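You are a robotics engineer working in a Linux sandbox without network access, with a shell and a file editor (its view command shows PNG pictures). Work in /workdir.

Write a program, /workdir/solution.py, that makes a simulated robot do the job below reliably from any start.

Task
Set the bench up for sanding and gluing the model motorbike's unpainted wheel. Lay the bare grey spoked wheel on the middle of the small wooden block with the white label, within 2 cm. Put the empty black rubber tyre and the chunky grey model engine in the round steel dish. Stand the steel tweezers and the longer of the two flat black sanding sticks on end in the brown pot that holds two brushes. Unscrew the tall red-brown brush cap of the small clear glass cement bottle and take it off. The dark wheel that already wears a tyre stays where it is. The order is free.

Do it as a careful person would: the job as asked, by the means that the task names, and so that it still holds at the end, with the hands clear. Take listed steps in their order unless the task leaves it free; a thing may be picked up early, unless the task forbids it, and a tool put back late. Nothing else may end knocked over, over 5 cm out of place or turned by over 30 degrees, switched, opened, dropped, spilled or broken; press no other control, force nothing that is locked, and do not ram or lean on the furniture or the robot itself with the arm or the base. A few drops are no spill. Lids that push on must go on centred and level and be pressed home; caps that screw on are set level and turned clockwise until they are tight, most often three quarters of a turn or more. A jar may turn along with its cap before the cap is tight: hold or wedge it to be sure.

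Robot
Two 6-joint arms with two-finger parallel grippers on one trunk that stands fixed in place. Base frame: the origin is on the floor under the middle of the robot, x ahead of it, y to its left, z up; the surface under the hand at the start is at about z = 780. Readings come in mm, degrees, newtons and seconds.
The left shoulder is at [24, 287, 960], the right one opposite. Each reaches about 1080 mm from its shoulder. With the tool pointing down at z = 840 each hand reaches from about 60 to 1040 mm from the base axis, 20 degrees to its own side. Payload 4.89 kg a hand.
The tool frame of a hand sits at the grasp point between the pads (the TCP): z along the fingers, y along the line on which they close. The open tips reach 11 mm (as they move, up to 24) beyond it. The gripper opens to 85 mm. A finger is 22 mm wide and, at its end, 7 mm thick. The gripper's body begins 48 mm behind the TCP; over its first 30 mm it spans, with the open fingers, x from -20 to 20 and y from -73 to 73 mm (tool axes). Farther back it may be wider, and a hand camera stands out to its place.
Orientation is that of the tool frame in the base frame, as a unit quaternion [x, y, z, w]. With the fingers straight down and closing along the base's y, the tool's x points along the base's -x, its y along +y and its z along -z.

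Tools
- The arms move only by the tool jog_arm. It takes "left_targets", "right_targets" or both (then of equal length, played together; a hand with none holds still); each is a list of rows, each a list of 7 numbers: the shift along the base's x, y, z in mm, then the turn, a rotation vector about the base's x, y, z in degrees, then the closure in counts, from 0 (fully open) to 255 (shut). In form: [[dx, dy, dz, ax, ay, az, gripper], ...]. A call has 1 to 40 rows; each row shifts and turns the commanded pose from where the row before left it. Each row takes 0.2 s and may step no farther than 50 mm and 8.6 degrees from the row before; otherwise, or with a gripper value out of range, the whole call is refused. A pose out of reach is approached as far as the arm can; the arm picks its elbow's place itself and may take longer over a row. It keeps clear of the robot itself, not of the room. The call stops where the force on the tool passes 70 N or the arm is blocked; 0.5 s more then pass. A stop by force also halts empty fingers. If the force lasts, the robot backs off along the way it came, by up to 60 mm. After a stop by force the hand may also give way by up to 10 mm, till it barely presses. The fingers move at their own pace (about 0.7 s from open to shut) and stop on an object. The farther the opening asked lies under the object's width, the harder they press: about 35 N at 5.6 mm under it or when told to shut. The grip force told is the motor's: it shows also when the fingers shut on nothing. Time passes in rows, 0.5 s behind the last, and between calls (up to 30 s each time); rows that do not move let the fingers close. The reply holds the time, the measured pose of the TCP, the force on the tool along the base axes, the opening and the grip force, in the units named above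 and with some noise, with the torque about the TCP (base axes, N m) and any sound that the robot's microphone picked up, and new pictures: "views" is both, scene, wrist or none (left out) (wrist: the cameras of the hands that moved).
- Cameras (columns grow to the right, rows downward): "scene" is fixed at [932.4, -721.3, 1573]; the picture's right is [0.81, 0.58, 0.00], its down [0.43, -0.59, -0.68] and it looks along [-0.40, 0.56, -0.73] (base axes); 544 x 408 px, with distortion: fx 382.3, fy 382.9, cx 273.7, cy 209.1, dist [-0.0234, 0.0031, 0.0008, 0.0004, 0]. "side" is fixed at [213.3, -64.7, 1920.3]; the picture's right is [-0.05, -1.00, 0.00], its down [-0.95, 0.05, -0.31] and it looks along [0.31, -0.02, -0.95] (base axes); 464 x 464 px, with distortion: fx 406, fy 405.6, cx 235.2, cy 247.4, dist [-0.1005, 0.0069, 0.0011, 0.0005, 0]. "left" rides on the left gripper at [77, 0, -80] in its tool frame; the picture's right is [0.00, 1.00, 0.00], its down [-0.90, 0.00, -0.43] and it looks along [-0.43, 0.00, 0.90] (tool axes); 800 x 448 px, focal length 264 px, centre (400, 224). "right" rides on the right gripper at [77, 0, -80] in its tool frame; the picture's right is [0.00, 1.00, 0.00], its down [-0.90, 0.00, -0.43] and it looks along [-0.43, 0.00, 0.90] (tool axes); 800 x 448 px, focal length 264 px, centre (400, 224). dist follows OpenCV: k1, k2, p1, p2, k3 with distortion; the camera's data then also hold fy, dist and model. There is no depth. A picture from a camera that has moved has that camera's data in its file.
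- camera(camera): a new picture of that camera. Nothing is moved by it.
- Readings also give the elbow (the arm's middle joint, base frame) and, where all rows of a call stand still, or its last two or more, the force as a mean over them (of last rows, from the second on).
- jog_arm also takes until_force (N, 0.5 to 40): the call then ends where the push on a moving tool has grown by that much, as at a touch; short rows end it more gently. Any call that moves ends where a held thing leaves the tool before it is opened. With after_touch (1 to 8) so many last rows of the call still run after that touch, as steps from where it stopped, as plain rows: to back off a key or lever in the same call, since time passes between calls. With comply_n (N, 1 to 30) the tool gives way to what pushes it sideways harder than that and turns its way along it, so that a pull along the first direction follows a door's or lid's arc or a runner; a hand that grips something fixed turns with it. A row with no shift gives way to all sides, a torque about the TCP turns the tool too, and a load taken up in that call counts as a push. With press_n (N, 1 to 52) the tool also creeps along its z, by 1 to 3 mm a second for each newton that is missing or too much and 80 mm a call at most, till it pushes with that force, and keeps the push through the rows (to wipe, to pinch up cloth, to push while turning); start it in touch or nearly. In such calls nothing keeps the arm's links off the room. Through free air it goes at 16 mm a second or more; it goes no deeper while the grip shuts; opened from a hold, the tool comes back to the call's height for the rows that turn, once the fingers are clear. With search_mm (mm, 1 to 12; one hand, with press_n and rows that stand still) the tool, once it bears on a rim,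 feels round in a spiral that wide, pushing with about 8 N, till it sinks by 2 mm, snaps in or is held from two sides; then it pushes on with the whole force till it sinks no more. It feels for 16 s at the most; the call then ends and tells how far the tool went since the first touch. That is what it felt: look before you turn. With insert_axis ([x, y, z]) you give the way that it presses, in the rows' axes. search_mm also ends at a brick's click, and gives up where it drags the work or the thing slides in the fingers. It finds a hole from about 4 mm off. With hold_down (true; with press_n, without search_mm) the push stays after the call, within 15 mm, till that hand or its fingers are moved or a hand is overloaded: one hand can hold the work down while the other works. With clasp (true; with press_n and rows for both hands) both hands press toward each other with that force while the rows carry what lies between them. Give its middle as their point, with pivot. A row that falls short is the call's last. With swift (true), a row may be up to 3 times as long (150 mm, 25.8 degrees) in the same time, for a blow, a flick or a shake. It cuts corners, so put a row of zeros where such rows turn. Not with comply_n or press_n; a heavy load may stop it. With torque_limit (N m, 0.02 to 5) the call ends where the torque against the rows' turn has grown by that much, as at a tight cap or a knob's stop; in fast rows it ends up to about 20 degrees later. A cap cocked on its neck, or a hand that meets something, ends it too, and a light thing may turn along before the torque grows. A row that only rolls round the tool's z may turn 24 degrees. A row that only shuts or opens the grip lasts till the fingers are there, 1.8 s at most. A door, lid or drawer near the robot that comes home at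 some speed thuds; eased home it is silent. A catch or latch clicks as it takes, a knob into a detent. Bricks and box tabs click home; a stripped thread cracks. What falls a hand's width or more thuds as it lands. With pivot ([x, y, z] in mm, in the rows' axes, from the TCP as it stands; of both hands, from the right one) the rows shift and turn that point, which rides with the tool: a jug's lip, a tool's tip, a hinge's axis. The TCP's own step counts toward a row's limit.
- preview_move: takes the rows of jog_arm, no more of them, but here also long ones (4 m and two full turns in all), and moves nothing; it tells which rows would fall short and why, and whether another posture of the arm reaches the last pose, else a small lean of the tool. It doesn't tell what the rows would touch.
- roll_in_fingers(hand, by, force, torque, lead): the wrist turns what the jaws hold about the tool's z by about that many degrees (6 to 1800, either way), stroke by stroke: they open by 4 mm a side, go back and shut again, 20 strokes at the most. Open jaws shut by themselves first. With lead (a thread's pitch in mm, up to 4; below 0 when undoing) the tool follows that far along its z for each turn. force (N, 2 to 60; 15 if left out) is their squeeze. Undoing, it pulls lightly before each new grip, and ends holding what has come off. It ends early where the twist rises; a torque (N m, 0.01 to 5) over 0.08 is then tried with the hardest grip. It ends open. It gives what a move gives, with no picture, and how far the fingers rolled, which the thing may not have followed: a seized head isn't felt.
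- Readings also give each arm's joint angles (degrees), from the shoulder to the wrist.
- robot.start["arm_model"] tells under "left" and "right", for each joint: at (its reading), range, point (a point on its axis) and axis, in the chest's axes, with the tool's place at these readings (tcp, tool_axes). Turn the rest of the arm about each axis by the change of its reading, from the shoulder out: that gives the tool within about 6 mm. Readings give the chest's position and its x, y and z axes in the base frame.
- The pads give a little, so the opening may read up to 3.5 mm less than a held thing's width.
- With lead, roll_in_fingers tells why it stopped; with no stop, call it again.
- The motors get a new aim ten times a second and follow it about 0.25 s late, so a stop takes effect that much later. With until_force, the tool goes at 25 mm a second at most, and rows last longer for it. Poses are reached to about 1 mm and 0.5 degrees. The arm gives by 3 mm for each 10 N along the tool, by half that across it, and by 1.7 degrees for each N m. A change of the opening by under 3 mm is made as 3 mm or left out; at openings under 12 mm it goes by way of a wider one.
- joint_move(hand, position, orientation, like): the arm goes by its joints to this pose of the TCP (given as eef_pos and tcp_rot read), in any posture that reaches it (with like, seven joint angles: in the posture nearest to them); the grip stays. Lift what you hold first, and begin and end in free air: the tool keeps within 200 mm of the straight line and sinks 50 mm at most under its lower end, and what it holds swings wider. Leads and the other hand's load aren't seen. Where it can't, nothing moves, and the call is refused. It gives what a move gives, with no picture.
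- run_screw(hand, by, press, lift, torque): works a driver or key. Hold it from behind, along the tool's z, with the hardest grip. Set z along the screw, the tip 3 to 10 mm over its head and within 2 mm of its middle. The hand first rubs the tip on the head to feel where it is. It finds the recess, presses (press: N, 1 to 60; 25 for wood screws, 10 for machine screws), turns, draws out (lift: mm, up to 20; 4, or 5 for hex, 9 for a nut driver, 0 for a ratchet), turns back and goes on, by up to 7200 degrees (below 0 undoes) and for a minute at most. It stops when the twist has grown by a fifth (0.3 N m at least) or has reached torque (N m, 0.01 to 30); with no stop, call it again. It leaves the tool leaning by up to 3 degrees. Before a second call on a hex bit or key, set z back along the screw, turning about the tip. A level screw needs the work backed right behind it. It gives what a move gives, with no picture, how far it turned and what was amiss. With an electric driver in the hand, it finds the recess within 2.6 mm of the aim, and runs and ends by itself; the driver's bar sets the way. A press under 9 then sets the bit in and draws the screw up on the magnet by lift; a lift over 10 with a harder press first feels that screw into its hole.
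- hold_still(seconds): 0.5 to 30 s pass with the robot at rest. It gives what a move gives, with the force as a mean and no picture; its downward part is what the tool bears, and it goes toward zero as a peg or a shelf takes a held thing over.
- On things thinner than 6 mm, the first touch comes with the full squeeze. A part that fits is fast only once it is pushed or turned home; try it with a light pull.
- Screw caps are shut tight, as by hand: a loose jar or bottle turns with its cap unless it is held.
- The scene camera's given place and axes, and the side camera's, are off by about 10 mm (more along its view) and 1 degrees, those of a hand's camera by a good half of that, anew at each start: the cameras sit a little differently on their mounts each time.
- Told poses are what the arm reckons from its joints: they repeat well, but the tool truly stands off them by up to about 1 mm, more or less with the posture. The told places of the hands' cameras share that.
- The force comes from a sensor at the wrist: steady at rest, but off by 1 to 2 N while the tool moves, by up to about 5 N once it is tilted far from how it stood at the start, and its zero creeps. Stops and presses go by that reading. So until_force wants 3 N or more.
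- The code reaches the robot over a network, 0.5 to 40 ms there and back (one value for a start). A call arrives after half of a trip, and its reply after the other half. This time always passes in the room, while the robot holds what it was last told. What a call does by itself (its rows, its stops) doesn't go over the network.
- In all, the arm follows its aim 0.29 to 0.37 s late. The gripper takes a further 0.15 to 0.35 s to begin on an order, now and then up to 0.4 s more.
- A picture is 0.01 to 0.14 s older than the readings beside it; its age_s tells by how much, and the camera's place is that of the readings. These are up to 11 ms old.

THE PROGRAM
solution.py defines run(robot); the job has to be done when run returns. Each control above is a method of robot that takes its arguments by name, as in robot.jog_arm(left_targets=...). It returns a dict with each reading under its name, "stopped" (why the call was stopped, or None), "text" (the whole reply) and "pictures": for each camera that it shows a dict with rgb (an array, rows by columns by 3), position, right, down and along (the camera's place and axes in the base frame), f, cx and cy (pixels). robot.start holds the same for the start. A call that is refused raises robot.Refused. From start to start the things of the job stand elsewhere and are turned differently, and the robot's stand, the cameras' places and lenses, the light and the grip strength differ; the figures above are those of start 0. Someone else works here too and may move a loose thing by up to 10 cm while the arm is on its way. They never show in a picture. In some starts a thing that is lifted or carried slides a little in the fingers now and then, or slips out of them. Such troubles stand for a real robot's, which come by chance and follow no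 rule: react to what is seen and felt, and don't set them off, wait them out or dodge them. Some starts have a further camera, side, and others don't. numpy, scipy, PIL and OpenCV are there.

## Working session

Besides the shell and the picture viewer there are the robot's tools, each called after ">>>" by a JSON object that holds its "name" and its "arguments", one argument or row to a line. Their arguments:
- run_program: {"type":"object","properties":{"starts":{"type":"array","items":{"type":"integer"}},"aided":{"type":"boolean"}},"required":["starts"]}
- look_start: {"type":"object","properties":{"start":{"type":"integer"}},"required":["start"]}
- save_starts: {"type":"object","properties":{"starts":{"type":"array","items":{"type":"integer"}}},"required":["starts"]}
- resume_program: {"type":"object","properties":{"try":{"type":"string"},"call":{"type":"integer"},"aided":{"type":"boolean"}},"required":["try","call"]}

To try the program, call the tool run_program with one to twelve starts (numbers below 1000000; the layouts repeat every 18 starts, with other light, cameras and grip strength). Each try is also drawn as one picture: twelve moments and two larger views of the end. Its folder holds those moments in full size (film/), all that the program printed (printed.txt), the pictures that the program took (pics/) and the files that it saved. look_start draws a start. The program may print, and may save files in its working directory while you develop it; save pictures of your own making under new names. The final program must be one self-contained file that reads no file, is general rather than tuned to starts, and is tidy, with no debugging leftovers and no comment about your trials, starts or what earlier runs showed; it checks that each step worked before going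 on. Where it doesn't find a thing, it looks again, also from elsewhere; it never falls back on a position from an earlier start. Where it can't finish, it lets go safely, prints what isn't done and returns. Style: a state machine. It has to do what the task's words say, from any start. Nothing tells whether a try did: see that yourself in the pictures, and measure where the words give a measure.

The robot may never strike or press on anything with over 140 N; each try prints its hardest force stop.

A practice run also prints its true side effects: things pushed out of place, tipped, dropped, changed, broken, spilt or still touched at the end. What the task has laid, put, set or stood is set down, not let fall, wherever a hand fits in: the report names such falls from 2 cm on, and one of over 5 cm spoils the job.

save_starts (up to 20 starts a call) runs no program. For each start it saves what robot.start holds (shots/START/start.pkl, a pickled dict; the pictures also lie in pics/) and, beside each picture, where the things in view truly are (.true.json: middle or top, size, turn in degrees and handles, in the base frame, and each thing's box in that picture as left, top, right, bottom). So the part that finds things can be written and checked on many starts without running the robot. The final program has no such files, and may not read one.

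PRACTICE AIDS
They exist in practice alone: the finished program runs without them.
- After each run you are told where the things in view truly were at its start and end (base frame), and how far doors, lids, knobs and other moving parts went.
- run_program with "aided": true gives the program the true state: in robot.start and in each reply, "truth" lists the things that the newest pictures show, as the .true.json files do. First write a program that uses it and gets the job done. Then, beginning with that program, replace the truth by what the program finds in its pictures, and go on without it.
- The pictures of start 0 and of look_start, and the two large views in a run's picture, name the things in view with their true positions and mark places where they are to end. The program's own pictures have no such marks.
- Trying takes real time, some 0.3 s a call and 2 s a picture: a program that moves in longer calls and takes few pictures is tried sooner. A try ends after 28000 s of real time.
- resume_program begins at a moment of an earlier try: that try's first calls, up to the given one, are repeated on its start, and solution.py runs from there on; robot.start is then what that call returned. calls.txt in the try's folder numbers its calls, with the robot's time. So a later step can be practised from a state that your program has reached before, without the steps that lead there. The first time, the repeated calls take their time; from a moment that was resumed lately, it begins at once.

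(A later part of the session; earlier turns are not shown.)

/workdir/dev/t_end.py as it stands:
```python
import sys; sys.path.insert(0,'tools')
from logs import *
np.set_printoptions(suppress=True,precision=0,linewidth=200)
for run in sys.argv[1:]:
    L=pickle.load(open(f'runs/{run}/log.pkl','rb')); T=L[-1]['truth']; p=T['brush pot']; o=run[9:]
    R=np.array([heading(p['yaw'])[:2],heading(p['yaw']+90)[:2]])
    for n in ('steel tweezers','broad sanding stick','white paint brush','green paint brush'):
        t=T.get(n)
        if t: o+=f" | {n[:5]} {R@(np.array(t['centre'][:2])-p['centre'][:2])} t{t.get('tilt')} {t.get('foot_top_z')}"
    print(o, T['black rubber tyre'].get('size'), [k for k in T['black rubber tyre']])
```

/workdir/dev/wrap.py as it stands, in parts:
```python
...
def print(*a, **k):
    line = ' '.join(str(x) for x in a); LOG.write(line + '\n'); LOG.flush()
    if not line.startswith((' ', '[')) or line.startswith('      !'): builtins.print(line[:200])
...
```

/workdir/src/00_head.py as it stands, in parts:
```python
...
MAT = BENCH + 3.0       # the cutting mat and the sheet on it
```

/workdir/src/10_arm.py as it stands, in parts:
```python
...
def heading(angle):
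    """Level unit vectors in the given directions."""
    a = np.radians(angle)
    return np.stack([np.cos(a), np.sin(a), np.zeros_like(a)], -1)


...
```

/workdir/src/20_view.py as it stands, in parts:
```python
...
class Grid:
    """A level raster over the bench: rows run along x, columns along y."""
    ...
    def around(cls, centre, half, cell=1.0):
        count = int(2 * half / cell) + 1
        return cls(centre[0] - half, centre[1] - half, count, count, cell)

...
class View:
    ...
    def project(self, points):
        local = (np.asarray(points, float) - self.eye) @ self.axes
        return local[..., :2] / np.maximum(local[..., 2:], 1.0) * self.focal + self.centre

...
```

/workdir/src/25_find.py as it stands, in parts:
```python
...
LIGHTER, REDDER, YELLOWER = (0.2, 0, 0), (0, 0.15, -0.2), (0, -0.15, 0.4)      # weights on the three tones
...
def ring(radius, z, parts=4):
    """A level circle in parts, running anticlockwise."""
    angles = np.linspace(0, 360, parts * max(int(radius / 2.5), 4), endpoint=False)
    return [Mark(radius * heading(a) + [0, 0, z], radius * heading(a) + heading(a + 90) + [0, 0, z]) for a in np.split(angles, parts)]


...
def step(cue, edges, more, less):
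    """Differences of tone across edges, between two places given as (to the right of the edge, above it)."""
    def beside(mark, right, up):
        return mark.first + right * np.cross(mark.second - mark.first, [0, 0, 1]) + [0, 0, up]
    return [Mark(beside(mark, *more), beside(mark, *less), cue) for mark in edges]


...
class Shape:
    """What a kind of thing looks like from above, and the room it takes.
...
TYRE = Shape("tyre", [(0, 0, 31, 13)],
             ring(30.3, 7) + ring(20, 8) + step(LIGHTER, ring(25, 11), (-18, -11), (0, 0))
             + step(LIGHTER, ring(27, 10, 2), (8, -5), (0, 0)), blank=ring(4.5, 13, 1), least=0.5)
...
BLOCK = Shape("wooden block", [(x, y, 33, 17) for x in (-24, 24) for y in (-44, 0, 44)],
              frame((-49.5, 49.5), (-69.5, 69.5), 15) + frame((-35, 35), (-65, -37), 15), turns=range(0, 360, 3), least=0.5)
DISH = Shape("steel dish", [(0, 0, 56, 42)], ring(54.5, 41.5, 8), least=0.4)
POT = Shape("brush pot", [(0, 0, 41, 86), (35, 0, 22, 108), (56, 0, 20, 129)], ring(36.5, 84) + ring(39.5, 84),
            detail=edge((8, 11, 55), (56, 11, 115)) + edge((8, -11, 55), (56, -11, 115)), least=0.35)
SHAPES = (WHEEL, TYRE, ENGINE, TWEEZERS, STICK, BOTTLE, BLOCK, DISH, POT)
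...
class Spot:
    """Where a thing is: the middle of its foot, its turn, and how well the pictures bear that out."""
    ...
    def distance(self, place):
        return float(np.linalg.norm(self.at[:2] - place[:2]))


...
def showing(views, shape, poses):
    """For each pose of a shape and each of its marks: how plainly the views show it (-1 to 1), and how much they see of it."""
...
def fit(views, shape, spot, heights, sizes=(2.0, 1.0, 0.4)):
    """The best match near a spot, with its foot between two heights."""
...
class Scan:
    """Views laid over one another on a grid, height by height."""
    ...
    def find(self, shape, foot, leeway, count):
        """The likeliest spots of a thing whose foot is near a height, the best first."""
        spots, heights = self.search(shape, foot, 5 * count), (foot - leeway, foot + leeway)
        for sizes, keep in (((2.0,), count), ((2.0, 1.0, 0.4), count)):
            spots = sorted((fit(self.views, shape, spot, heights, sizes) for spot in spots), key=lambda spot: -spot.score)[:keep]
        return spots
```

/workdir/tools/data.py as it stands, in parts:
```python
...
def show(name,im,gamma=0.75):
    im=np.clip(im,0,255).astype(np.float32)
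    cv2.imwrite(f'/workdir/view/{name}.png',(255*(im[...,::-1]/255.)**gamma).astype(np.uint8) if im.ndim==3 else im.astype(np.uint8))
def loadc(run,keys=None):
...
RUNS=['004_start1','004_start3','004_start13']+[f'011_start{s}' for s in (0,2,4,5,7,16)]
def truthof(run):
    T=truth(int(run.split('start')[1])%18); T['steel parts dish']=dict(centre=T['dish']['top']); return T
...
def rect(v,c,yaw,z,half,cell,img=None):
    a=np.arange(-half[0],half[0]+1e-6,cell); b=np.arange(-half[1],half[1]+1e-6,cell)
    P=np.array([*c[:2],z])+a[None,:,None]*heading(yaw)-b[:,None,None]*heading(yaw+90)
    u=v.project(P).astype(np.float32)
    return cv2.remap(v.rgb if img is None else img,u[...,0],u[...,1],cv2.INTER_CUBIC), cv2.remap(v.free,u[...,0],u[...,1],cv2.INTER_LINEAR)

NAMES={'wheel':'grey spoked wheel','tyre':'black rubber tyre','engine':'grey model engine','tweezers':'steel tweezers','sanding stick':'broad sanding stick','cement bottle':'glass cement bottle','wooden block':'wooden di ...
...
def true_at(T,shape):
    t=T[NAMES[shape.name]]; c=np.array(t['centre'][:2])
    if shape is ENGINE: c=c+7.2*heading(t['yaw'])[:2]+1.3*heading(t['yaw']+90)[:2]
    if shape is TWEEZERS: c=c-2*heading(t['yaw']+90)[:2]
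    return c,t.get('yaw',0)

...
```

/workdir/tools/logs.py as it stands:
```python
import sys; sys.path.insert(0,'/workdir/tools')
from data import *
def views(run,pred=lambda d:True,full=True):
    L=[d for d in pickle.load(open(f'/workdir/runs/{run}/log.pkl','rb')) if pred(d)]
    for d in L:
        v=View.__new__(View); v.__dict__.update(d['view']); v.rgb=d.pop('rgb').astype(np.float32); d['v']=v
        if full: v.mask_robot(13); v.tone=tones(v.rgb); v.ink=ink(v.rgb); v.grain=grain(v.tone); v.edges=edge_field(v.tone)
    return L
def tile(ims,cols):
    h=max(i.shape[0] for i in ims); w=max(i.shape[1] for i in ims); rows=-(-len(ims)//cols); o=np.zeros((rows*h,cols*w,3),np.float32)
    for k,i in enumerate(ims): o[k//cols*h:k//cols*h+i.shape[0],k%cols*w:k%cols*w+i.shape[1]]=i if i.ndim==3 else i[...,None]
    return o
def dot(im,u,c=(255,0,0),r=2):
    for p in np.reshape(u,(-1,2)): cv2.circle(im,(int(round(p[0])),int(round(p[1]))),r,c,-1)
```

```bash
cd /workdir && cat runs/017_start106/log.txt | cut -c1-220 | head -150; ls runs/017_start106
```

```text
[0 t0 r0] survey:
      lamp [ 624.  476. 1128.] mounts {'left': array([ 0.2, -0.2,  0.8,  6.4, -1.5,  2.9]), 'right': array([ 0.3, -0. , -0.5, -3.5, -7.7, -5.4])}
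      wheel: [631.  57.]0.57 [788. 399.]0.49 [780. 104.]0.34 [915. 106.]0.28 err [-0.6  0. ] turn 0
      tyre: [736. 272.]0.66 [781. 389.]0.31 [ 554. -122.]0.28 [790. 400.]0.26 err [-0.4  0.4] turn 0
      engine: [635. 132.]0.45 [ 852. -106.]0.44 [ 785. -351.]0.34 [784.  58.]0.30 err [-0.3 -1.7] turn -0
      tweezers: [660. 174.]0.73 [680. 176.]0.51 [637. 339.]0.50 [398. 391.]0.45 err [-1. -1.] turn -0
      sanding stick: [ 752. -150.]0.49 [ 754. -170.]0.29 [675. 172.]0.25 [331. 452.]0.24 err [ 0.2 -0.4] turn -0
      cement bottle: [779. -38.]0.59 [ 766. -332.]0.45 [ 774. -114.]0.18 [ 208. -498.]0.16 err [ 0.  -0.4] turn 0
      wooden block: [388. 461.]0.85 [376. 460.]0.37 [372. 563.]0.34 [866. 108.]0.26 err [-0.8 -2. ] turn 0
      steel dish: [383. 178.]0.66 [ 908. -216.]0.21 [864.   4.]0.21 [387. 433.]0.20 err [-1. -1.] turn 0
      brush pot: [ 227. -139.]0.45 [204. 470.]0.19 [636. 450.]0.18 [805.  63.]0.15 err [ 0.3 -0.5] turn -3
[36 t65 r143] find_thing:wheel
      look wooden block at [388.2 461. ]: [372. 563.]0.34 [866. 108.]0.26 [389. 462.]0.83c
      located wooden block [388.5 462.5 779.9] -171 s 0.83 err [-0.5 -0.5] turn 0
      look wheel at [631.4  57. ]: [788. 399.]0.49 [780. 104.]0.34 [915. 106.]0.28 [631.  57.]0.60c
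      located wheel [631.3  56.6 783.5] 0 s 0.60 err [-0.7 -0.4] turn 0
[53 t118 r223] approach:wheel
      grasp left [631.3  56.6 805.1 -30.    0. ]
      still wheel True 
[57 t126 r235] take:wheel
      feel 10.7 at [629.8  56.5 800.3 -30.1  -0. ]
      squeeze 56.4 20.0
      ~64 grey spoked wheel [632.  57. 791.] -> [632.  57. 806.] yaw 113.0->113.0
[64 t136 r262] carry:wheel
      located wooden block [388.5 462.5 779.9] -171 s 0.83 err [-0.5 -0.5] turn 0
      ~65 grey spoked wheel [632.  57. 806.] -> [419. 463. 821.] yaw 113.0->144.0
      still wooden block True 
      ~67 grey spoked wheel [419. 463. 821.] -> [389. 463. 821.] yaw 144.0->144.0
[67 t148 r1353] set_down:wheel
      ~69 grey spoked wheel [389. 463. 821.] -> [389. 464. 804.] yaw 144.0->144.0
      feel 15.2 at [388.5 463.5 818.7   0.1  -0.1]
[71 t156 r1365] check_place:wheel
      look wooden block at [388.5 462.5]: [518. 462.]0.50 [389. 592.]0.50 [259. 462.]0.50 [389. 332.]0.50 [866. 108.]0.26 [388. 463.]0.83c
      located wooden block [388.2 462.6 779.9] -171 s 0.83 err [-0.8 -0.4] turn 0
[79 t167 r1388] find_thing:engine
      look steel dish at [383. 178.]: [ 908. -216.]0.21 [864.   4.]0.21 [387. 433.]0.20 [383. 179.]0.76c
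      located steel dish [382.6 178.9 780.5] 0 s 0.76 err [-1.4 -0.1] turn 0
      look engine at [634.6 131.6]: [ 852. -106.]0.44 [ 785. -351.]0.34 [784.  58.]0.30 [635. 132.]0.54c [778.  70.]0.39
      located engine [634.6 131.7 783.5] -178 s 0.54 err [-0.2 -1.6] turn -1
[95 t196 r1438] approach:engine
      grasp left [634.6 131.7 815.3   2.5   0. ]
      still engine True 
[99 t205 r1451] take:engine
      feel 10.3 at [634.3 130.7 805.3   2.4  -0.1]
      squeeze 26.4 21.7
      ~107 grey model engine [643. 134. 796.] -> [642. 134. 811.] yaw -176.0->-176.0
[107 t222 r1496] carry:engine
      located steel dish [382.6 178.9 780.5] 0 s 0.76 err [-1.4 -0.1] turn 0
      ~108 grey model engine [642. 134. 811.] -> [417. 162. 842.] yaw -176.0->155.0
      still steel dish True 
      ~110 grey model engine [417. 162. 842.] -> [392. 193. 841.] yaw 155.0->155.0
[110 t229 r1510] set_down:engine
      ~112 grey model engine [392. 193. 841.] -> [392. 193. 807.] yaw 155.0->155.0
      feel 14.6 at [384.3 194.3 826.9 -29.8   0.2]
[114 t237 r1524] check_place:engine
      look steel dish at [382.6 178.9]: [513. 179.]0.40 [383. 309.]0.40 [253. 179.]0.40 [383.  49.]0.40 [ 908. -216.]0.21 [864.   4.]0.21 [387. 433.]0.20 [383. 179.]0.73c
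      located steel dish [382.6 178.8 781.1] 0 s 0.73 err [-1.4 -0.2] turn 0
[122 t247 r1546] find_thing:tyre
      located steel dish [382.6 178.8 781.1] 0 s 0.73 err [-1.4 -0.2] turn 0
      look tyre at [735.6 272.4]: [781. 389.]0.31 [ 554. -122.]0.28 [790. 400.]0.26 [738. 265.]0.63c
      located tyre [737.6 265.4 782. ] 0 s 0.63 err [ 1.6 -6.6] turn 0
[130 t261 r1574] approach:tyre
      grasp right [746.8 241.5 809.5  30.   15. ]
      still tyre True 
[135 t282 r1603] take:tyre
      feel 11.1 at [747.9 243.6 808.8  30.   14.7]
      ~139 black rubber tyre [736. 270. 790.] -> [739. 265. 793.] yaw None->None
      squeeze 7.6 19.5
      ~142 black rubber tyre [739. 264. 796.] -> [739. 264. 810.] yaw None->None
[142 t294 r1671] carry:tyre
      located steel dish [382.6 178.8 781.1] 0 s 0.73 err [-1.4 -0.2] turn 0
      ~143 black rubber tyre [739. 264. 810.] -> [434. 176. 864.] yaw None->None
      still steel dish True 
      ~145 black rubber tyre [434. 176. 864.] -> [381. 175. 856.] yaw None->None
[145 t301 r1706] set_down:tyre
      ~147 black rubber tyre [381. 175. 856.] -> [379. 174. 814.] yaw None->None
      feel 14.2 at [365.8 157.2 822.8 -30.1  15.4]
      ~148 steel parts dish [384. 179. 801.] -> [382. 176. 801.] yaw 88.0->89.0
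[149 t311 r1751] check_place:tyre
      look steel dish at [382.6 178.8]: [513. 179.]0.40 [383. 309.]0.40 [253. 179.]0.40 [383.  49.]0.40 [ 908. -216.]0.21 [864.   4.]0.21 [387. 433.]0.20 [382. 175.]0.79c [381. 175.]0.79c
      located steel dish [381.5 174.9 780.5] 0 s 0.79 err [ 0.5 -1.1] turn 0
[157 t323 r1772] find_thing:tweezers
      look brush pot at [ 227.3 -139.5]: [204. 470.]0.19 [636. 450.]0.18 [805.  63.]0.15 [ 228. -139.]0.50c
      located brush pot [ 228.1 -139.3  779. ] 131 s 0.50 err [ 1.1 -0.3] turn -5
      look tweezers at [660. 174.]: [637. 339.]0.50 [398. 391.]0.45 [660. 174.]0.79c [681. 176.]0.57c [785. 306.]0.42
      located tweezers [659.9 174.5 781.1] 1 s 0.79 err [-1.1 -0.5] turn 0
[174 t356 r1830] approach:tweezers
      grasp left [ 616.3  173.6  808.4 -178.9  -30. ]
      still tweezers True 
[178 t368 r1850] take:tweezers
      feel 12.5 at [ 618.3  173.2  810.1 -178.8  -30.2]
      squeeze 3.2 41.8
      ~185 steel tweezers [661. 178. 788.] -> [661. 178. 803.] yaw 1.0->1.0
[185 t381 r1899] carry:tweezers
      located brush pot [ 228.1 -139.3  779. ] 131 s 0.50 err [ 1.1 -0.3] turn -5
      ~186 steel tweezers [661. 178. 803.] -> [ 199. -159.  914.] yaw 1.0->42.0
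      still brush pot True 
      ~188 steel tweezers [ 199. -159.  913.] -> [ 245. -119.  925.] yaw 42.0->-146.0
[188 t391 r1922] set_down:tweezers
      ~190 steel tweezers [ 245. -119.  925.] -> [ 245. -119.  840.] yaw -146.0->-144.0
      feel 18.5 at [ 272.2 -101.3  882.7 -139.2   70.3]
[192 t402 r1945] check_place:tweezers
      look brush pot at [ 228.1 -139.3]: [ 358. -139.]0.35 [228.  -9.]0.35 [  98. -139.]0.35 [ 228. -269.]0.35 [204. 470.]0.19 [636. 450.]0.18 [805.  63.]0.15 [ 226. -141.]0.51c
      located brush pot [ 226.4 -140.9  780.5] 139 s 0.51 err [-0.6 -1.9] turn 3
[200 t414 r1970] find_thing:sanding stick
      located brush pot [ 226.4 -140.9  780.5] 139 s 0.51 err [-0.6 -1.9] turn 3
      look sanding stick at [ 752.2 -150.4]: [675. 172.]0.25 [331. 452.]0.24 [ 752. -150.]0.57c
      located sanding stick [ 752.5 -150.4  782.6] -154 s 0.57 err [ 0.5 -0.4] turn -0
[209 t437 r2011] approach:sanding stick
      grasp left [ 706.2 -172.9  809.8 -154.1  -30. ]
      still sanding stick True 
[214 t455 r2034] take:sanding stick
      feel 9.8 at [ 706.7 -173.5  808.1 -153.8  -30.3]
      squeeze 21.7 19.5
      ~221 broad sanding stick [ 752. -150.  785.] -> [ 752. -150.  801.] yaw -153.0->-153.0
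[221 t467 r2054] carry:sanding stick
      located brush pot [ 226.4 -140.9  780.5] 139 s 0.51 err [-0.6 -1.9] turn 3
      ~222 broad sanding stick [ 752. -150.  801.] -> [ 203. -170.  953.] yaw -153.0->-132.0
      still brush pot True 
      ~224 broad sanding stick [ 203. -170.  953.] -> [ 203. -169.  940.] yaw -132.0->-137.0
[224 t478 r2076] set_down:sanding stick
      ~226 broad sanding stick [ 203. -169.  940.] -> [ 203. -169.  932.] yaw -137.0->-135.0
      feel 92.2 at [ 217.9 -152.8  989.2 -131.3   50.3]
set_down: the sanding stick did not come to rest in its place
[226 t480 r2082] recover:sanding stick
      ~227 broad sanding stick [ 203. -169.  932.] -> [ 203. -168.  942.] yaw -135.0->-134.0
[227 t482 r2085] carry:sanding stick
      ~228 broad sanding stick [ 203. -168.  942.] -> [ 190. -143.  976.] yaw -134.0->-22.0
carry: the left hand was stopped: the arm fell short
[228 t487 r2094] recover:sanding stick
[229 t488 r2097] carry:sanding stick
      ~230 broad sanding stick [ 190. -143.  976.] -> [ 381. -102.  907.] yaw -22.0->-122.0
      ~232 broad sanding stick [ 381. -102.  907.] -> [ 414. -181.  907.] yaw -122.0->-122.0
      ~234 broad sanding stick [ 414. -181.  907.] -> [ 328. -186.  907.] yaw -122.0->-122.0
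      ~236 broad sanding stick [ 328. -186.  907.] -> [ 295. -107.  907.] yaw -122.0->-122.0
      look brush pot at [ 356.4 -140.9]: [226. -11.]0.35 [  96. -141.]0.35 [ 226. -271.]0.35 [204. 470.]0.19 [636. 450.]0.18 [805.  63.]0.15 [ 222. -140.]0.41
      ~238 broad sanding stick [ 295. -107.  907.] -> [ 188. -136.  956.] yaw -122.0->-15.0
carry: the left hand was stopped: the arm fell short
[238 t508 r2141] recover:sanding stick
[239 t510 r2144] carry:sanding stick
      ~240 broad sanding stick [ 188. -136.  956.] -> [210.  31. 907.] yaw -15.0->-69.0
      ~242 broad sanding stick [210.  31. 907.] -> [294.   9. 908.] yaw -69.0->-69.0
      ~244 broad sanding stick [294.  10. 908.] -> [245. -62. 908.] yaw -69.0->-69.0
      ~246 broad sanding stick [245. -62. 908.] -> [162. -41. 908.] yaw -69.0->-69.0
      look brush pot at [226.4 -10.9]: [  96. -141.]0.35 [ 226. -271.]0.35 [204. 470.]0.19 [636. 450.]0.18 [805.  63.]0.15 [ 226. -138.]0.47
      ~248 broad sanding stick [162. -41. 908.] -> [ 173. -152.  945.] yaw -69.0->15.0
      ~250 broad sanding stick [ 173. -152.  945.] -> [204. -70. 942.] yaw 15.0->15.0
      ~252 broad sanding stick [204. -70. 942.] -> [ 272. -123.  942.] yaw 15.0->15.0
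      ~252 green paint brush [ 208. -136.  847.] -> [ 211. -132.  847.] yaw -132.0->-132.0
      ~254 broad sanding stick [ 272. -123.  942.] -> [ 243. -204.  942.] yaw 15.0->15.0
calls.txt
film
film.png
log.pkl
log.txt
pics
printed.txt
replies.txt
solution.py
```

```bash
cd /workdir && python3 dev/t_end.py 016_start1 016_start6 017_start101 017_start103 017_start105 017_start107; cat > dev/v_pot.py <<'E'
import sys; sys.path.insert(0,'tools')
from logs import *
ims=[]
for run in sys.argv[1:]:
    L=views(run,lambda d:d['tag']=='check_place:sanding stick',False)[-4:]
    for d in L:
        v=d['v']; u=v.project([*d['truth']['brush pot']['centre'][:2],865]).astype(int)
        im=np.pad(v.rgb,((150,150),(150,150),(0,0)))[u[1]+150-100:u[1]+150+100,u[0]+150-100:u[0]+150+100]
        ims.append(cv2.resize(im,None,fx=1.5,fy=1.5,interpolation=cv2.INTER_CUBIC))
show('a',tile(ims,4),0.6)
E
python3 dev/v_pot.py 016_start1 017_start105 017_start107; python3 dev/t_held.py 016_start1 016_start6 017_start103 017_start106 017_start107 2>&1 | tail -20; python3 dev/v_pot.py 016_start1 017_start105 017_start107
```

```text
1 | steel [  2. -26.] t101 [787.0, 892.0] | broad [ 2. 30.] t79 [788.0, 921.0] | white [ 16. -10.] t39 [788.0, 907.0] | green [17. 10.] t39 [788.0, 907.0] None ['name', 'centre', 'corners', 'top_z']
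6 | steel [ 13. -24.] t99 [787.0, 892.0] | broad [-1. 30.] t79 [788.0, 921.0] | white [16. -9.] t39 [788.0, 907.0] | green [16. 11.] t39 [788.0, 907.0] None ['name', 'centre', 'corners', 'top_z']
101 | steel [-2. 28.] t98 [787.0, 892.0] | broad [ -1. -30.] t79 [788.0, 921.0] | white [ 19. -10.] t37 [788.0, 911.0] | green [17. 11.] t39 [788.0, 907.0] None ['name', 'centre', 'corners', 'top_z']
103 | steel [ 8. 27.] t82 [787.0, 892.0] | broad [ -1. -29.] t100 [788.0, 922.0] | white [ 16. -11.] t40 [788.0, 907.0] | green [16. 10.] t40 [788.0, 907.0] None ['name', 'centre', 'corners', 'top_z']
105 | steel [-1. 22.] t108 [787.0, 889.0] | broad [ -2. -29.] t79 [788.0, 921.0] | white [16. -9.] t39 [788.0, 907.0] | green [17.  6.] t40 [788.0, 906.0] None ['name', 'centre', 'corners', 'top_z']
107 | steel [  2. -27.] t99 [787.0, 892.0] | broad [ 1. 29.] t78 [788.0, 921.0] | white [17. -9.] t39 [788.0, 907.0] | green [18.  8.] t40 [788.0, 907.0] None ['name', 'centre', 'corners', 'top_z']
rt1 189 ezers est -5.0 true -1 score 103 | rt1 224 stick est 0.0 true 0 score 187 | rt6 189 ezers est -0.5 true -1 score 185
rt6 224 stick est -1.0 true 0 score 193 | 103 234 ezers est 1.0 true -1 score 116 | 103 277 stick est -1.0 true -0 score 178
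106 187 ezers est -4.0 true 0 score 204 | 106 223 stick est 6.0 true 6 score 73 | 106 231 stick est 7.0 true 8 score 196
107 190 ezers est -5.0 true -1 score 201 | 107 224 stick est -1.0 true 0 score 180 | 
-1.2272727272727293 1.8993256741614721
```

View /workdir/view/a.png

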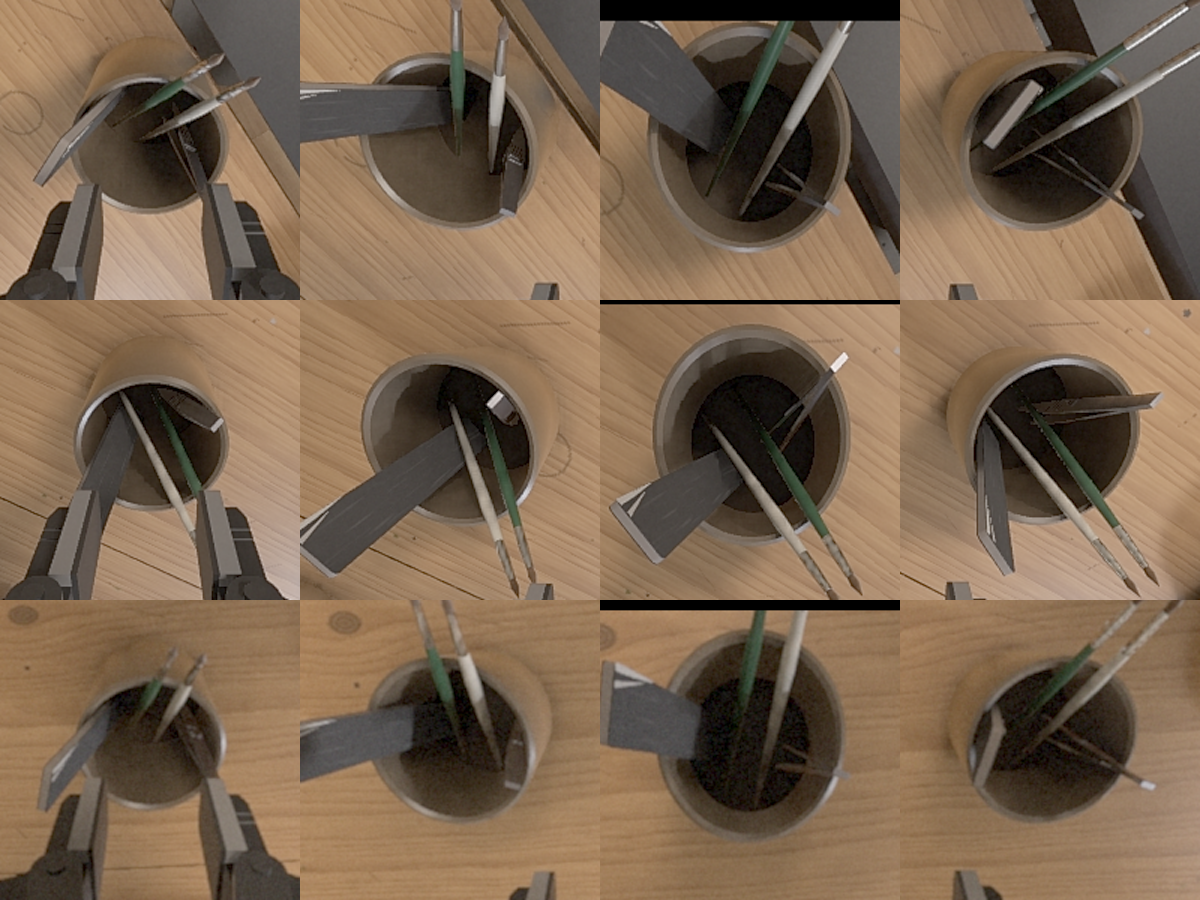

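```bash
cd /workdir && grep -h "located tyre" runs/01[67]*/log.txt; cat > dev/v_tyre.py <<'E'
import sys; sys.path.insert(0,'tools')
from logs import *
np.set_printoptions(suppress=True,precision=2,linewidth=200)
ims=[]
L=views('017_start106',lambda d:d['tag'] in('find_thing:tyre','approach:tyre'))
for d in L:
    t=d['truth']['black rubber tyre']; print(d['call'],t['centre'],t['top_z'])
    im,_=rect(d['v'],(736,272),0,790,(60,60),0.4); dot(im,[150,150]); dot(im,[150+1.6/.4,150+6.6/.4],(0,255,0)); ims.append(im)
show('a',tile(ims,3),0.6)
V=[d['v'] for d in L[:4]]
for p in ((736,272,783,0),(737.6,265.4,782,0)):
    s=fit(V,TYRE,Spot(np.array(p[:3],float),0),(778,786)); print(s, showing(V,TYRE,s.pose)[0])
E
python3 dev/v_tyre.py
```

```text
      located tyre [736.  222.5 784.4] 0 s 0.77 err [-1.   0.5] turn 0
      located tyre [887.  322.3 784.1] 0 s 0.74 err [1.  0.3] turn 0
      located tyre [835.6 223.3 785. ] 0 s 0.74 err [-0.4  1.3] turn 0
      located tyre [737.6 265.4 782. ] 0 s 0.63 err [ 1.6 -6.6] turn 0
      located tyre [835.4 172.5 785.6] 0 s 0.76 err [-1.6  0.5] turn 0
124 [736.0, 272.0, 790.0] 796.0
126 [736.0, 272.0, 790.0] 796.0
128 [736.0, 272.0, 790.0] 796.0
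130 [736.0, 272.0, 790.0] 796.0
134 [736.0, 272.0, 790.0] 796.0
Spot(at=array([735.6, 272.4, 786. ]), turn=np.float64(0.0), score=0.6167706404320639, close=False) [[0.91 1.02 0.66 0.3  0.6  0.58 0.65 0.64 0.94 0.9  0.96 0.95 0.67 0.4  0.08]]
Spot(at=array([737.6, 265.4, 782. ]), turn=np.float64(0.0), score=0.6298541090767984, close=False) [[ 0.53  0.58  0.65  0.6   0.57  0.65  0.48  0.52  0.96  0.97  0.97  0.97  0.74  0.97 -0.01]]
```

View /workdir/view/a.png

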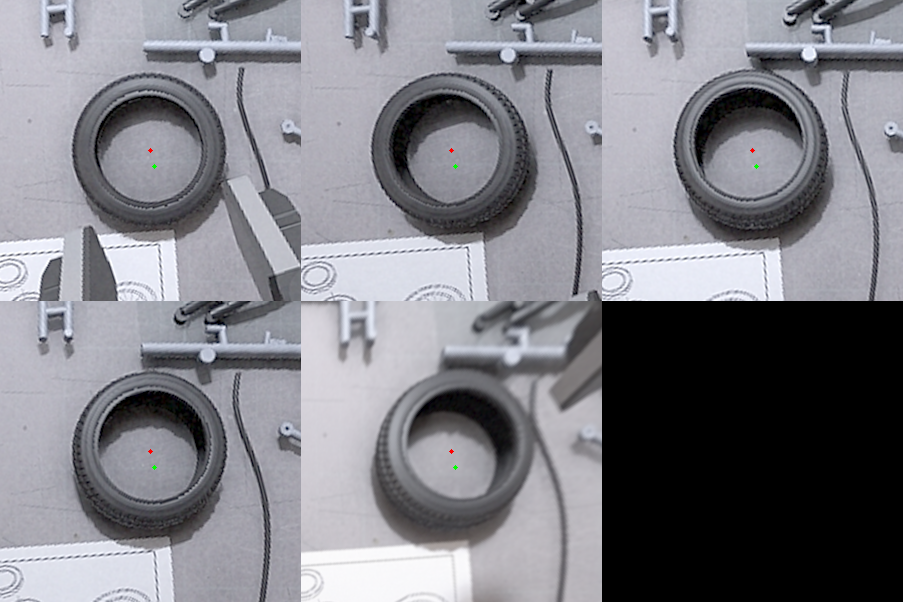

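```bash
cd /workdir && cat > dev/t_tyre.py <<'E'
import sys; sys.path.insert(0,'tools')
from logs import *
np.set_printoptions(suppress=True,precision=2,linewidth=200)
sets=[]
for run in RUNS:
    V,M=loadc(run,['black rubber tyre']); T=truthof(run)
    if 'black rubber tyre' in V: sets.append((run,V['black rubber tyre'],np.array(T['black rubber tyre']['centre'][:2])))
for run in '016_start1 016_start6 017_start101 017_start103 017_start105 017_start106 017_start107'.split():
    L=views(run,lambda d:d['tag']=='find_thing:tyre')[-4:]
    sets.append((run,[d['v'] for d in L],np.array(L[0]['truth']['black rubber tyre']['centre'][:2])))
# which rings show best at the true place
for name,rs in (('inner',np.arange(17,24.1,.5)),('outer',np.arange(26,33.1,.5))):
    zs=np.arange(0,16,1.5); tab=np.zeros((len(zs),len(rs)))
    for i,z in enumerate(zs):
        for j,r in enumerate(rs):
            sh=Shape('x',[(0,0,31,13)],ring(r,z))
            tab[i,j]=np.mean([showing(V,sh,[*c,783,0])[0].mean() for _,V,c in sets])
    print(name,rs); 
    for z,row in zip(zs,tab): print(f'{z:4}',row)
pickle.dump([(r,[{k:x for k,x in vars(v).items() if k not in('tone','ink','edges','grain')} for v in V],c) for r,V,c in sets[:0]],open('/tmp/x.pkl','wb'))
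E
timeout 550 python3 dev/t_tyre.py
```

```text
inner [17.  17.5 18.  18.5 19.  19.5 20.  20.5 21.  21.5 22.  22.5 23.  23.5 24. ]
 0.0 [0.3  0.31 0.33 0.36 0.41 0.47 0.53 0.59 0.63 0.64 0.63 0.59 0.54 0.5  0.46]
 1.5 [0.3  0.31 0.34 0.39 0.46 0.53 0.6  0.65 0.67 0.65 0.61 0.56 0.51 0.47 0.45]
 3.0 [0.32 0.34 0.38 0.44 0.52 0.6  0.65 0.67 0.66 0.62 0.57 0.52 0.49 0.47 0.46]
 4.5 [0.34 0.38 0.43 0.5  0.57 0.63 0.66 0.66 0.62 0.58 0.54 0.51 0.49 0.49 0.48]
 6.0 [0.37 0.41 0.47 0.53 0.59 0.63 0.64 0.62 0.59 0.56 0.54 0.53 0.52 0.52 0.5 ]
 7.5 [0.39 0.43 0.47 0.52 0.56 0.59 0.6  0.6  0.59 0.58 0.57 0.57 0.56 0.53 0.5 ]
 9.0 [0.39 0.41 0.44 0.47 0.51 0.55 0.58 0.61 0.63 0.64 0.63 0.61 0.57 0.52 0.47]
10.5 [0.37 0.38 0.39 0.41 0.45 0.51 0.57 0.64 0.68 0.7  0.67 0.62 0.55 0.49 0.43]
12.0 [0.35 0.36 0.36 0.38 0.42 0.49 0.57 0.66 0.72 0.72 0.68 0.6  0.52 0.44 0.38]
13.5 [0.34 0.34 0.35 0.37 0.42 0.49 0.57 0.65 0.7  0.69 0.64 0.56 0.48 0.41 0.37]
15.0 [0.34 0.34 0.36 0.39 0.43 0.49 0.56 0.61 0.63 0.61 0.57 0.52 0.47 0.42 0.4 ]
outer [26.  26.5 27.  27.5 28.  28.5 29.  29.5 30.  30.5 31.  31.5 32.  32.5 33. ]
 0.0 [0.41 0.41 0.4  0.4  0.41 0.42 0.44 0.47 0.49 0.51 0.52 0.54 0.55 0.55 0.54]
 1.5 [0.41 0.4  0.39 0.38 0.39 0.4  0.43 0.47 0.5  0.53 0.56 0.58 0.59 0.59 0.57]
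 3.0 [0.41 0.39 0.37 0.36 0.36 0.38 0.41 0.46 0.52 0.57 0.62 0.64 0.65 0.63 0.59]
 4.5 [0.4  0.37 0.35 0.34 0.34 0.35 0.4  0.47 0.55 0.62 0.68 0.7  0.69 0.65 0.58]
 6.0 [0.38 0.36 0.33 0.32 0.32 0.35 0.41 0.5  0.59 0.68 0.73 0.74 0.71 0.63 0.53]
 7.5 [0.35 0.33 0.32 0.31 0.33 0.38 0.46 0.56 0.64 0.71 0.75 0.73 0.67 0.57 0.46]
 9.0 [0.32 0.32 0.33 0.35 0.39 0.46 0.54 0.62 0.68 0.71 0.7  0.66 0.58 0.48 0.4 ]
10.5 [0.31 0.33 0.36 0.42 0.48 0.55 0.61 0.65 0.66 0.65 0.61 0.55 0.48 0.41 0.36]
12.0 [0.33 0.37 0.42 0.5  0.57 0.62 0.64 0.63 0.6  0.55 0.5  0.45 0.41 0.37 0.35]
13.5 [0.38 0.42 0.49 0.56 0.6  0.62 0.61 0.57 0.52 0.47 0.43 0.39 0.37 0.35 0.33]
15.0 [0.43 0.48 0.52 0.57 0.59 0.59 0.56 0.51 0.46 0.42 0.38 0.36 0.34 0.33 0.32]
```

```bash
cd /workdir && cat > dev/t_tyre.py <<'E'
import sys; sys.path.insert(0,'tools')
from logs import *
np.set_printoptions(suppress=True,precision=2,linewidth=200)
sets=[]
for run in RUNS:
    V,M=loadc(run,['black rubber tyre']); T=truthof(run)
    if 'black rubber tyre' in V: sets.append((run,V['black rubber tyre'],np.array(T['black rubber tyre']['centre'][:2])))
for run in '016_start1 016_start6 017_start101 017_start103 017_start105 017_start106 017_start107'.split():
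    L=views(run,lambda d:d['tag']=='find_thing:tyre')[-4:]
    if L: sets.append((run,[d['v'] for d in L],np.array(L[0]['truth']['black rubber tyre']['centre'][:2])))
steps=step(LIGHTER, ring(25, 11), (-18, -11), (0, 0))+ step(LIGHTER, ring(27, 10, 2), (8, -5), (0, 0))
for nm,out in (('old',ring(30.3, 7) + ring(20, 8)+steps),('new',ring(31.1, 7) + ring(21.2, 12)+steps),('new2',ring(31.1, 7) + ring(21.2, 12)+step(LIGHTER, ring(26, 12), (-20, -12), (0, 0))+ step(LIGHTER, ring(27, 12, 2), (12, -12), (0, 0)))):
    sh=Shape('x',[(0,0,31,13)],out,blank=ring(4.5,13,1)); o=[]
    for r,V,c in sets:
        F=Scan(V,Grid.around(c,100,1.5)).find(sh,MAT-1,4,3); 
        second=max([f.score for f in F if f.distance(c)>3.5],default=0)
        alt=max(fit(V,sh,Spot(np.array([*c,783])+7*heading(a),0),(778,786)).score if fit(V,sh,Spot(np.array([*c,783])+7*heading(a),0),(778,786)).distance(c)>3.5 else 0 for a in range(0,360,60))
        o.append((F[0].score,F[0].distance(c),F[0].at[2],second,alt))
    print(nm); print(np.array(o).T)
E
timeout 570 python3 dev/t_tyre.py
```

```text
old
[[  0.77   0.72   0.72   0.77   0.77   0.78   0.73   0.77   0.77   0.69   0.77   0.74   0.74   0.63   0.75]
 [  1.58   0.98   2.09   0.1    0.95   2.06   1.35   1.84   1.96   1.12   1.12   1.03   1.12   6.     1.49]
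 [782.6  785.   785.   785.   783.8  784.1  782.   782.6  782.9  778.   784.4  785.   785.6  781.1  785.  ]
 [  0.24   0.25   0.25   0.21   0.2    0.2    0.27   0.2    0.14   0.26   0.19   0.23   0.27   0.63   0.25]
 [  0.     0.68   0.63   0.     0.     0.61   0.65   0.     0.     0.     0.61   0.66   0.     0.63   0.  ]]
new
[[  0.86   0.86   0.87   0.83   0.83   0.87   0.87   0.86   0.87   0.83   0.84   0.84   0.83   0.8    0.83]
 [  1.49   0.51   1.17   1.08   1.12   1.68   1.42   1.84   1.5    1.58   0.6    0.91   1.84   0.41   0.51]
 [782.   782.6  782.6  783.5  782.   782.9  782.3  783.5  782.6  783.5  782.9  783.5  782.3  782.   782.  ]
 [  0.26   0.26   0.25   0.21   0.21   0.2    0.25   0.21   0.27   0.26   0.2    0.24   0.27   0.26   0.27]
 [  0.65   0.65   0.     0.53   0.52   0.     0.64   0.     0.     0.     0.     0.     0.56   0.61   0.56]]
new2
[[  0.82   0.82   0.82   0.82   0.82   0.83   0.83   0.84   0.83   0.83   0.81   0.8    0.82   0.79   0.81]
 [  1.49   0.51   1.17   1.3    1.12   1.68   1.27   1.84   1.5    1.03   1.     1.21   1.84   0.61   0.51]
 [782.   782.   782.   783.2  782.   782.9  782.6  783.5  782.   782.6  782.9  783.5  781.7  782.6  782.  ]
 [  0.24   0.23   0.24   0.22   0.21   0.2    0.24   0.22   0.26   0.25   0.22   0.24   0.25   0.23   0.25]
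 [  0.     0.66   0.     0.54   0.     0.     0.65   0.     0.     0.     0.     0.65   0.55   0.63   0.55]]
```

```bash
cd /workdir && sed -i 's/ring(30.3, 7) + ring(20, 8) + step/ring(31.1, 7) + ring(21.2, 12) + step/' src/25_find.py && cat > dev/t_ring.py <<'E'
import sys; sys.path.insert(0,'tools')
from logs import *
np.set_printoptions(suppress=True,precision=2,linewidth=220)
sh0={s.name:s for s in SHAPES}[sys.argv[1]]; N=NAMES[sh0.name]; foot=780 if sh0 in (BLOCK,DISH,POT) else 783
sets=[]
for run in RUNS:
    V,M=loadc(run,[N]); T=truthof(run)
    if N in V: sets.append((run,V[N],fit(V[N],sh0,Spot(np.array([*true_at(T,sh0)[0],foot]),0),(foot,foot)).at[:2]))
rs=np.arange(*map(float,sys.argv[2:5])); zs=np.arange(*map(float,sys.argv[5:8])); print('    ',rs)
for z in zs: print(f'{z:4}',np.array([np.mean([showing(V,Shape('x',[(0,0,31,13)],ring(r,z)),[*c,foot,0])[0].mean() for _,V,c in sets]) for r in rs]))
E
timeout 250 python3 dev/t_ring.py wheel 17 31 .75 0 18 2; timeout 300 python3 dev/t_find.py survey tyre
```

```text
     [17.   17.75 18.5  19.25 20.   20.75 21.5  22.25 23.   23.75 24.5  25.25 26.   26.75 27.5  28.25 29.   29.75 30.5 ]
 0.0 [0.1  0.15 0.2  0.21 0.25 0.33 0.39 0.37 0.32 0.32 0.33 0.34 0.35 0.38 0.41 0.4  0.38 0.33 0.28]
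 2.0 [0.13 0.2  0.25 0.27 0.31 0.38 0.39 0.34 0.3  0.32 0.34 0.34 0.37 0.4  0.42 0.41 0.39 0.34 0.3 ]
 4.0 [0.16 0.27 0.32 0.33 0.38 0.43 0.4  0.33 0.3  0.31 0.32 0.33 0.36 0.4  0.45 0.46 0.41 0.33 0.28]
 6.0 [0.18 0.35 0.38 0.38 0.44 0.48 0.44 0.34 0.29 0.27 0.25 0.27 0.35 0.46 0.53 0.53 0.41 0.28 0.23]
 8.0 [0.19 0.36 0.4  0.43 0.52 0.56 0.48 0.34 0.25 0.19 0.17 0.25 0.41 0.56 0.6  0.51 0.34 0.22 0.2 ]
10.0 [0.15 0.3  0.39 0.53 0.64 0.61 0.46 0.3  0.18 0.12 0.16 0.32 0.49 0.6  0.57 0.42 0.27 0.21 0.21]
12.0 [0.11 0.23 0.4  0.62 0.73 0.62 0.37 0.22 0.17 0.17 0.25 0.39 0.5  0.53 0.46 0.34 0.26 0.24 0.23]
14.0 [0.13 0.23 0.4  0.62 0.7  0.54 0.31 0.22 0.24 0.27 0.32 0.39 0.43 0.43 0.38 0.31 0.28 0.26 0.22]
16.0 [0.2  0.27 0.39 0.52 0.56 0.46 0.35 0.31 0.31 0.32 0.32 0.34 0.37 0.37 0.32 0.28 0.28 0.26 0.21]
time 3.1
tyre           true 0.63..0.80 false 0.38 gap 0.34 err 1.4/2.6 z 781.1 rank 0.0 missed 0
```

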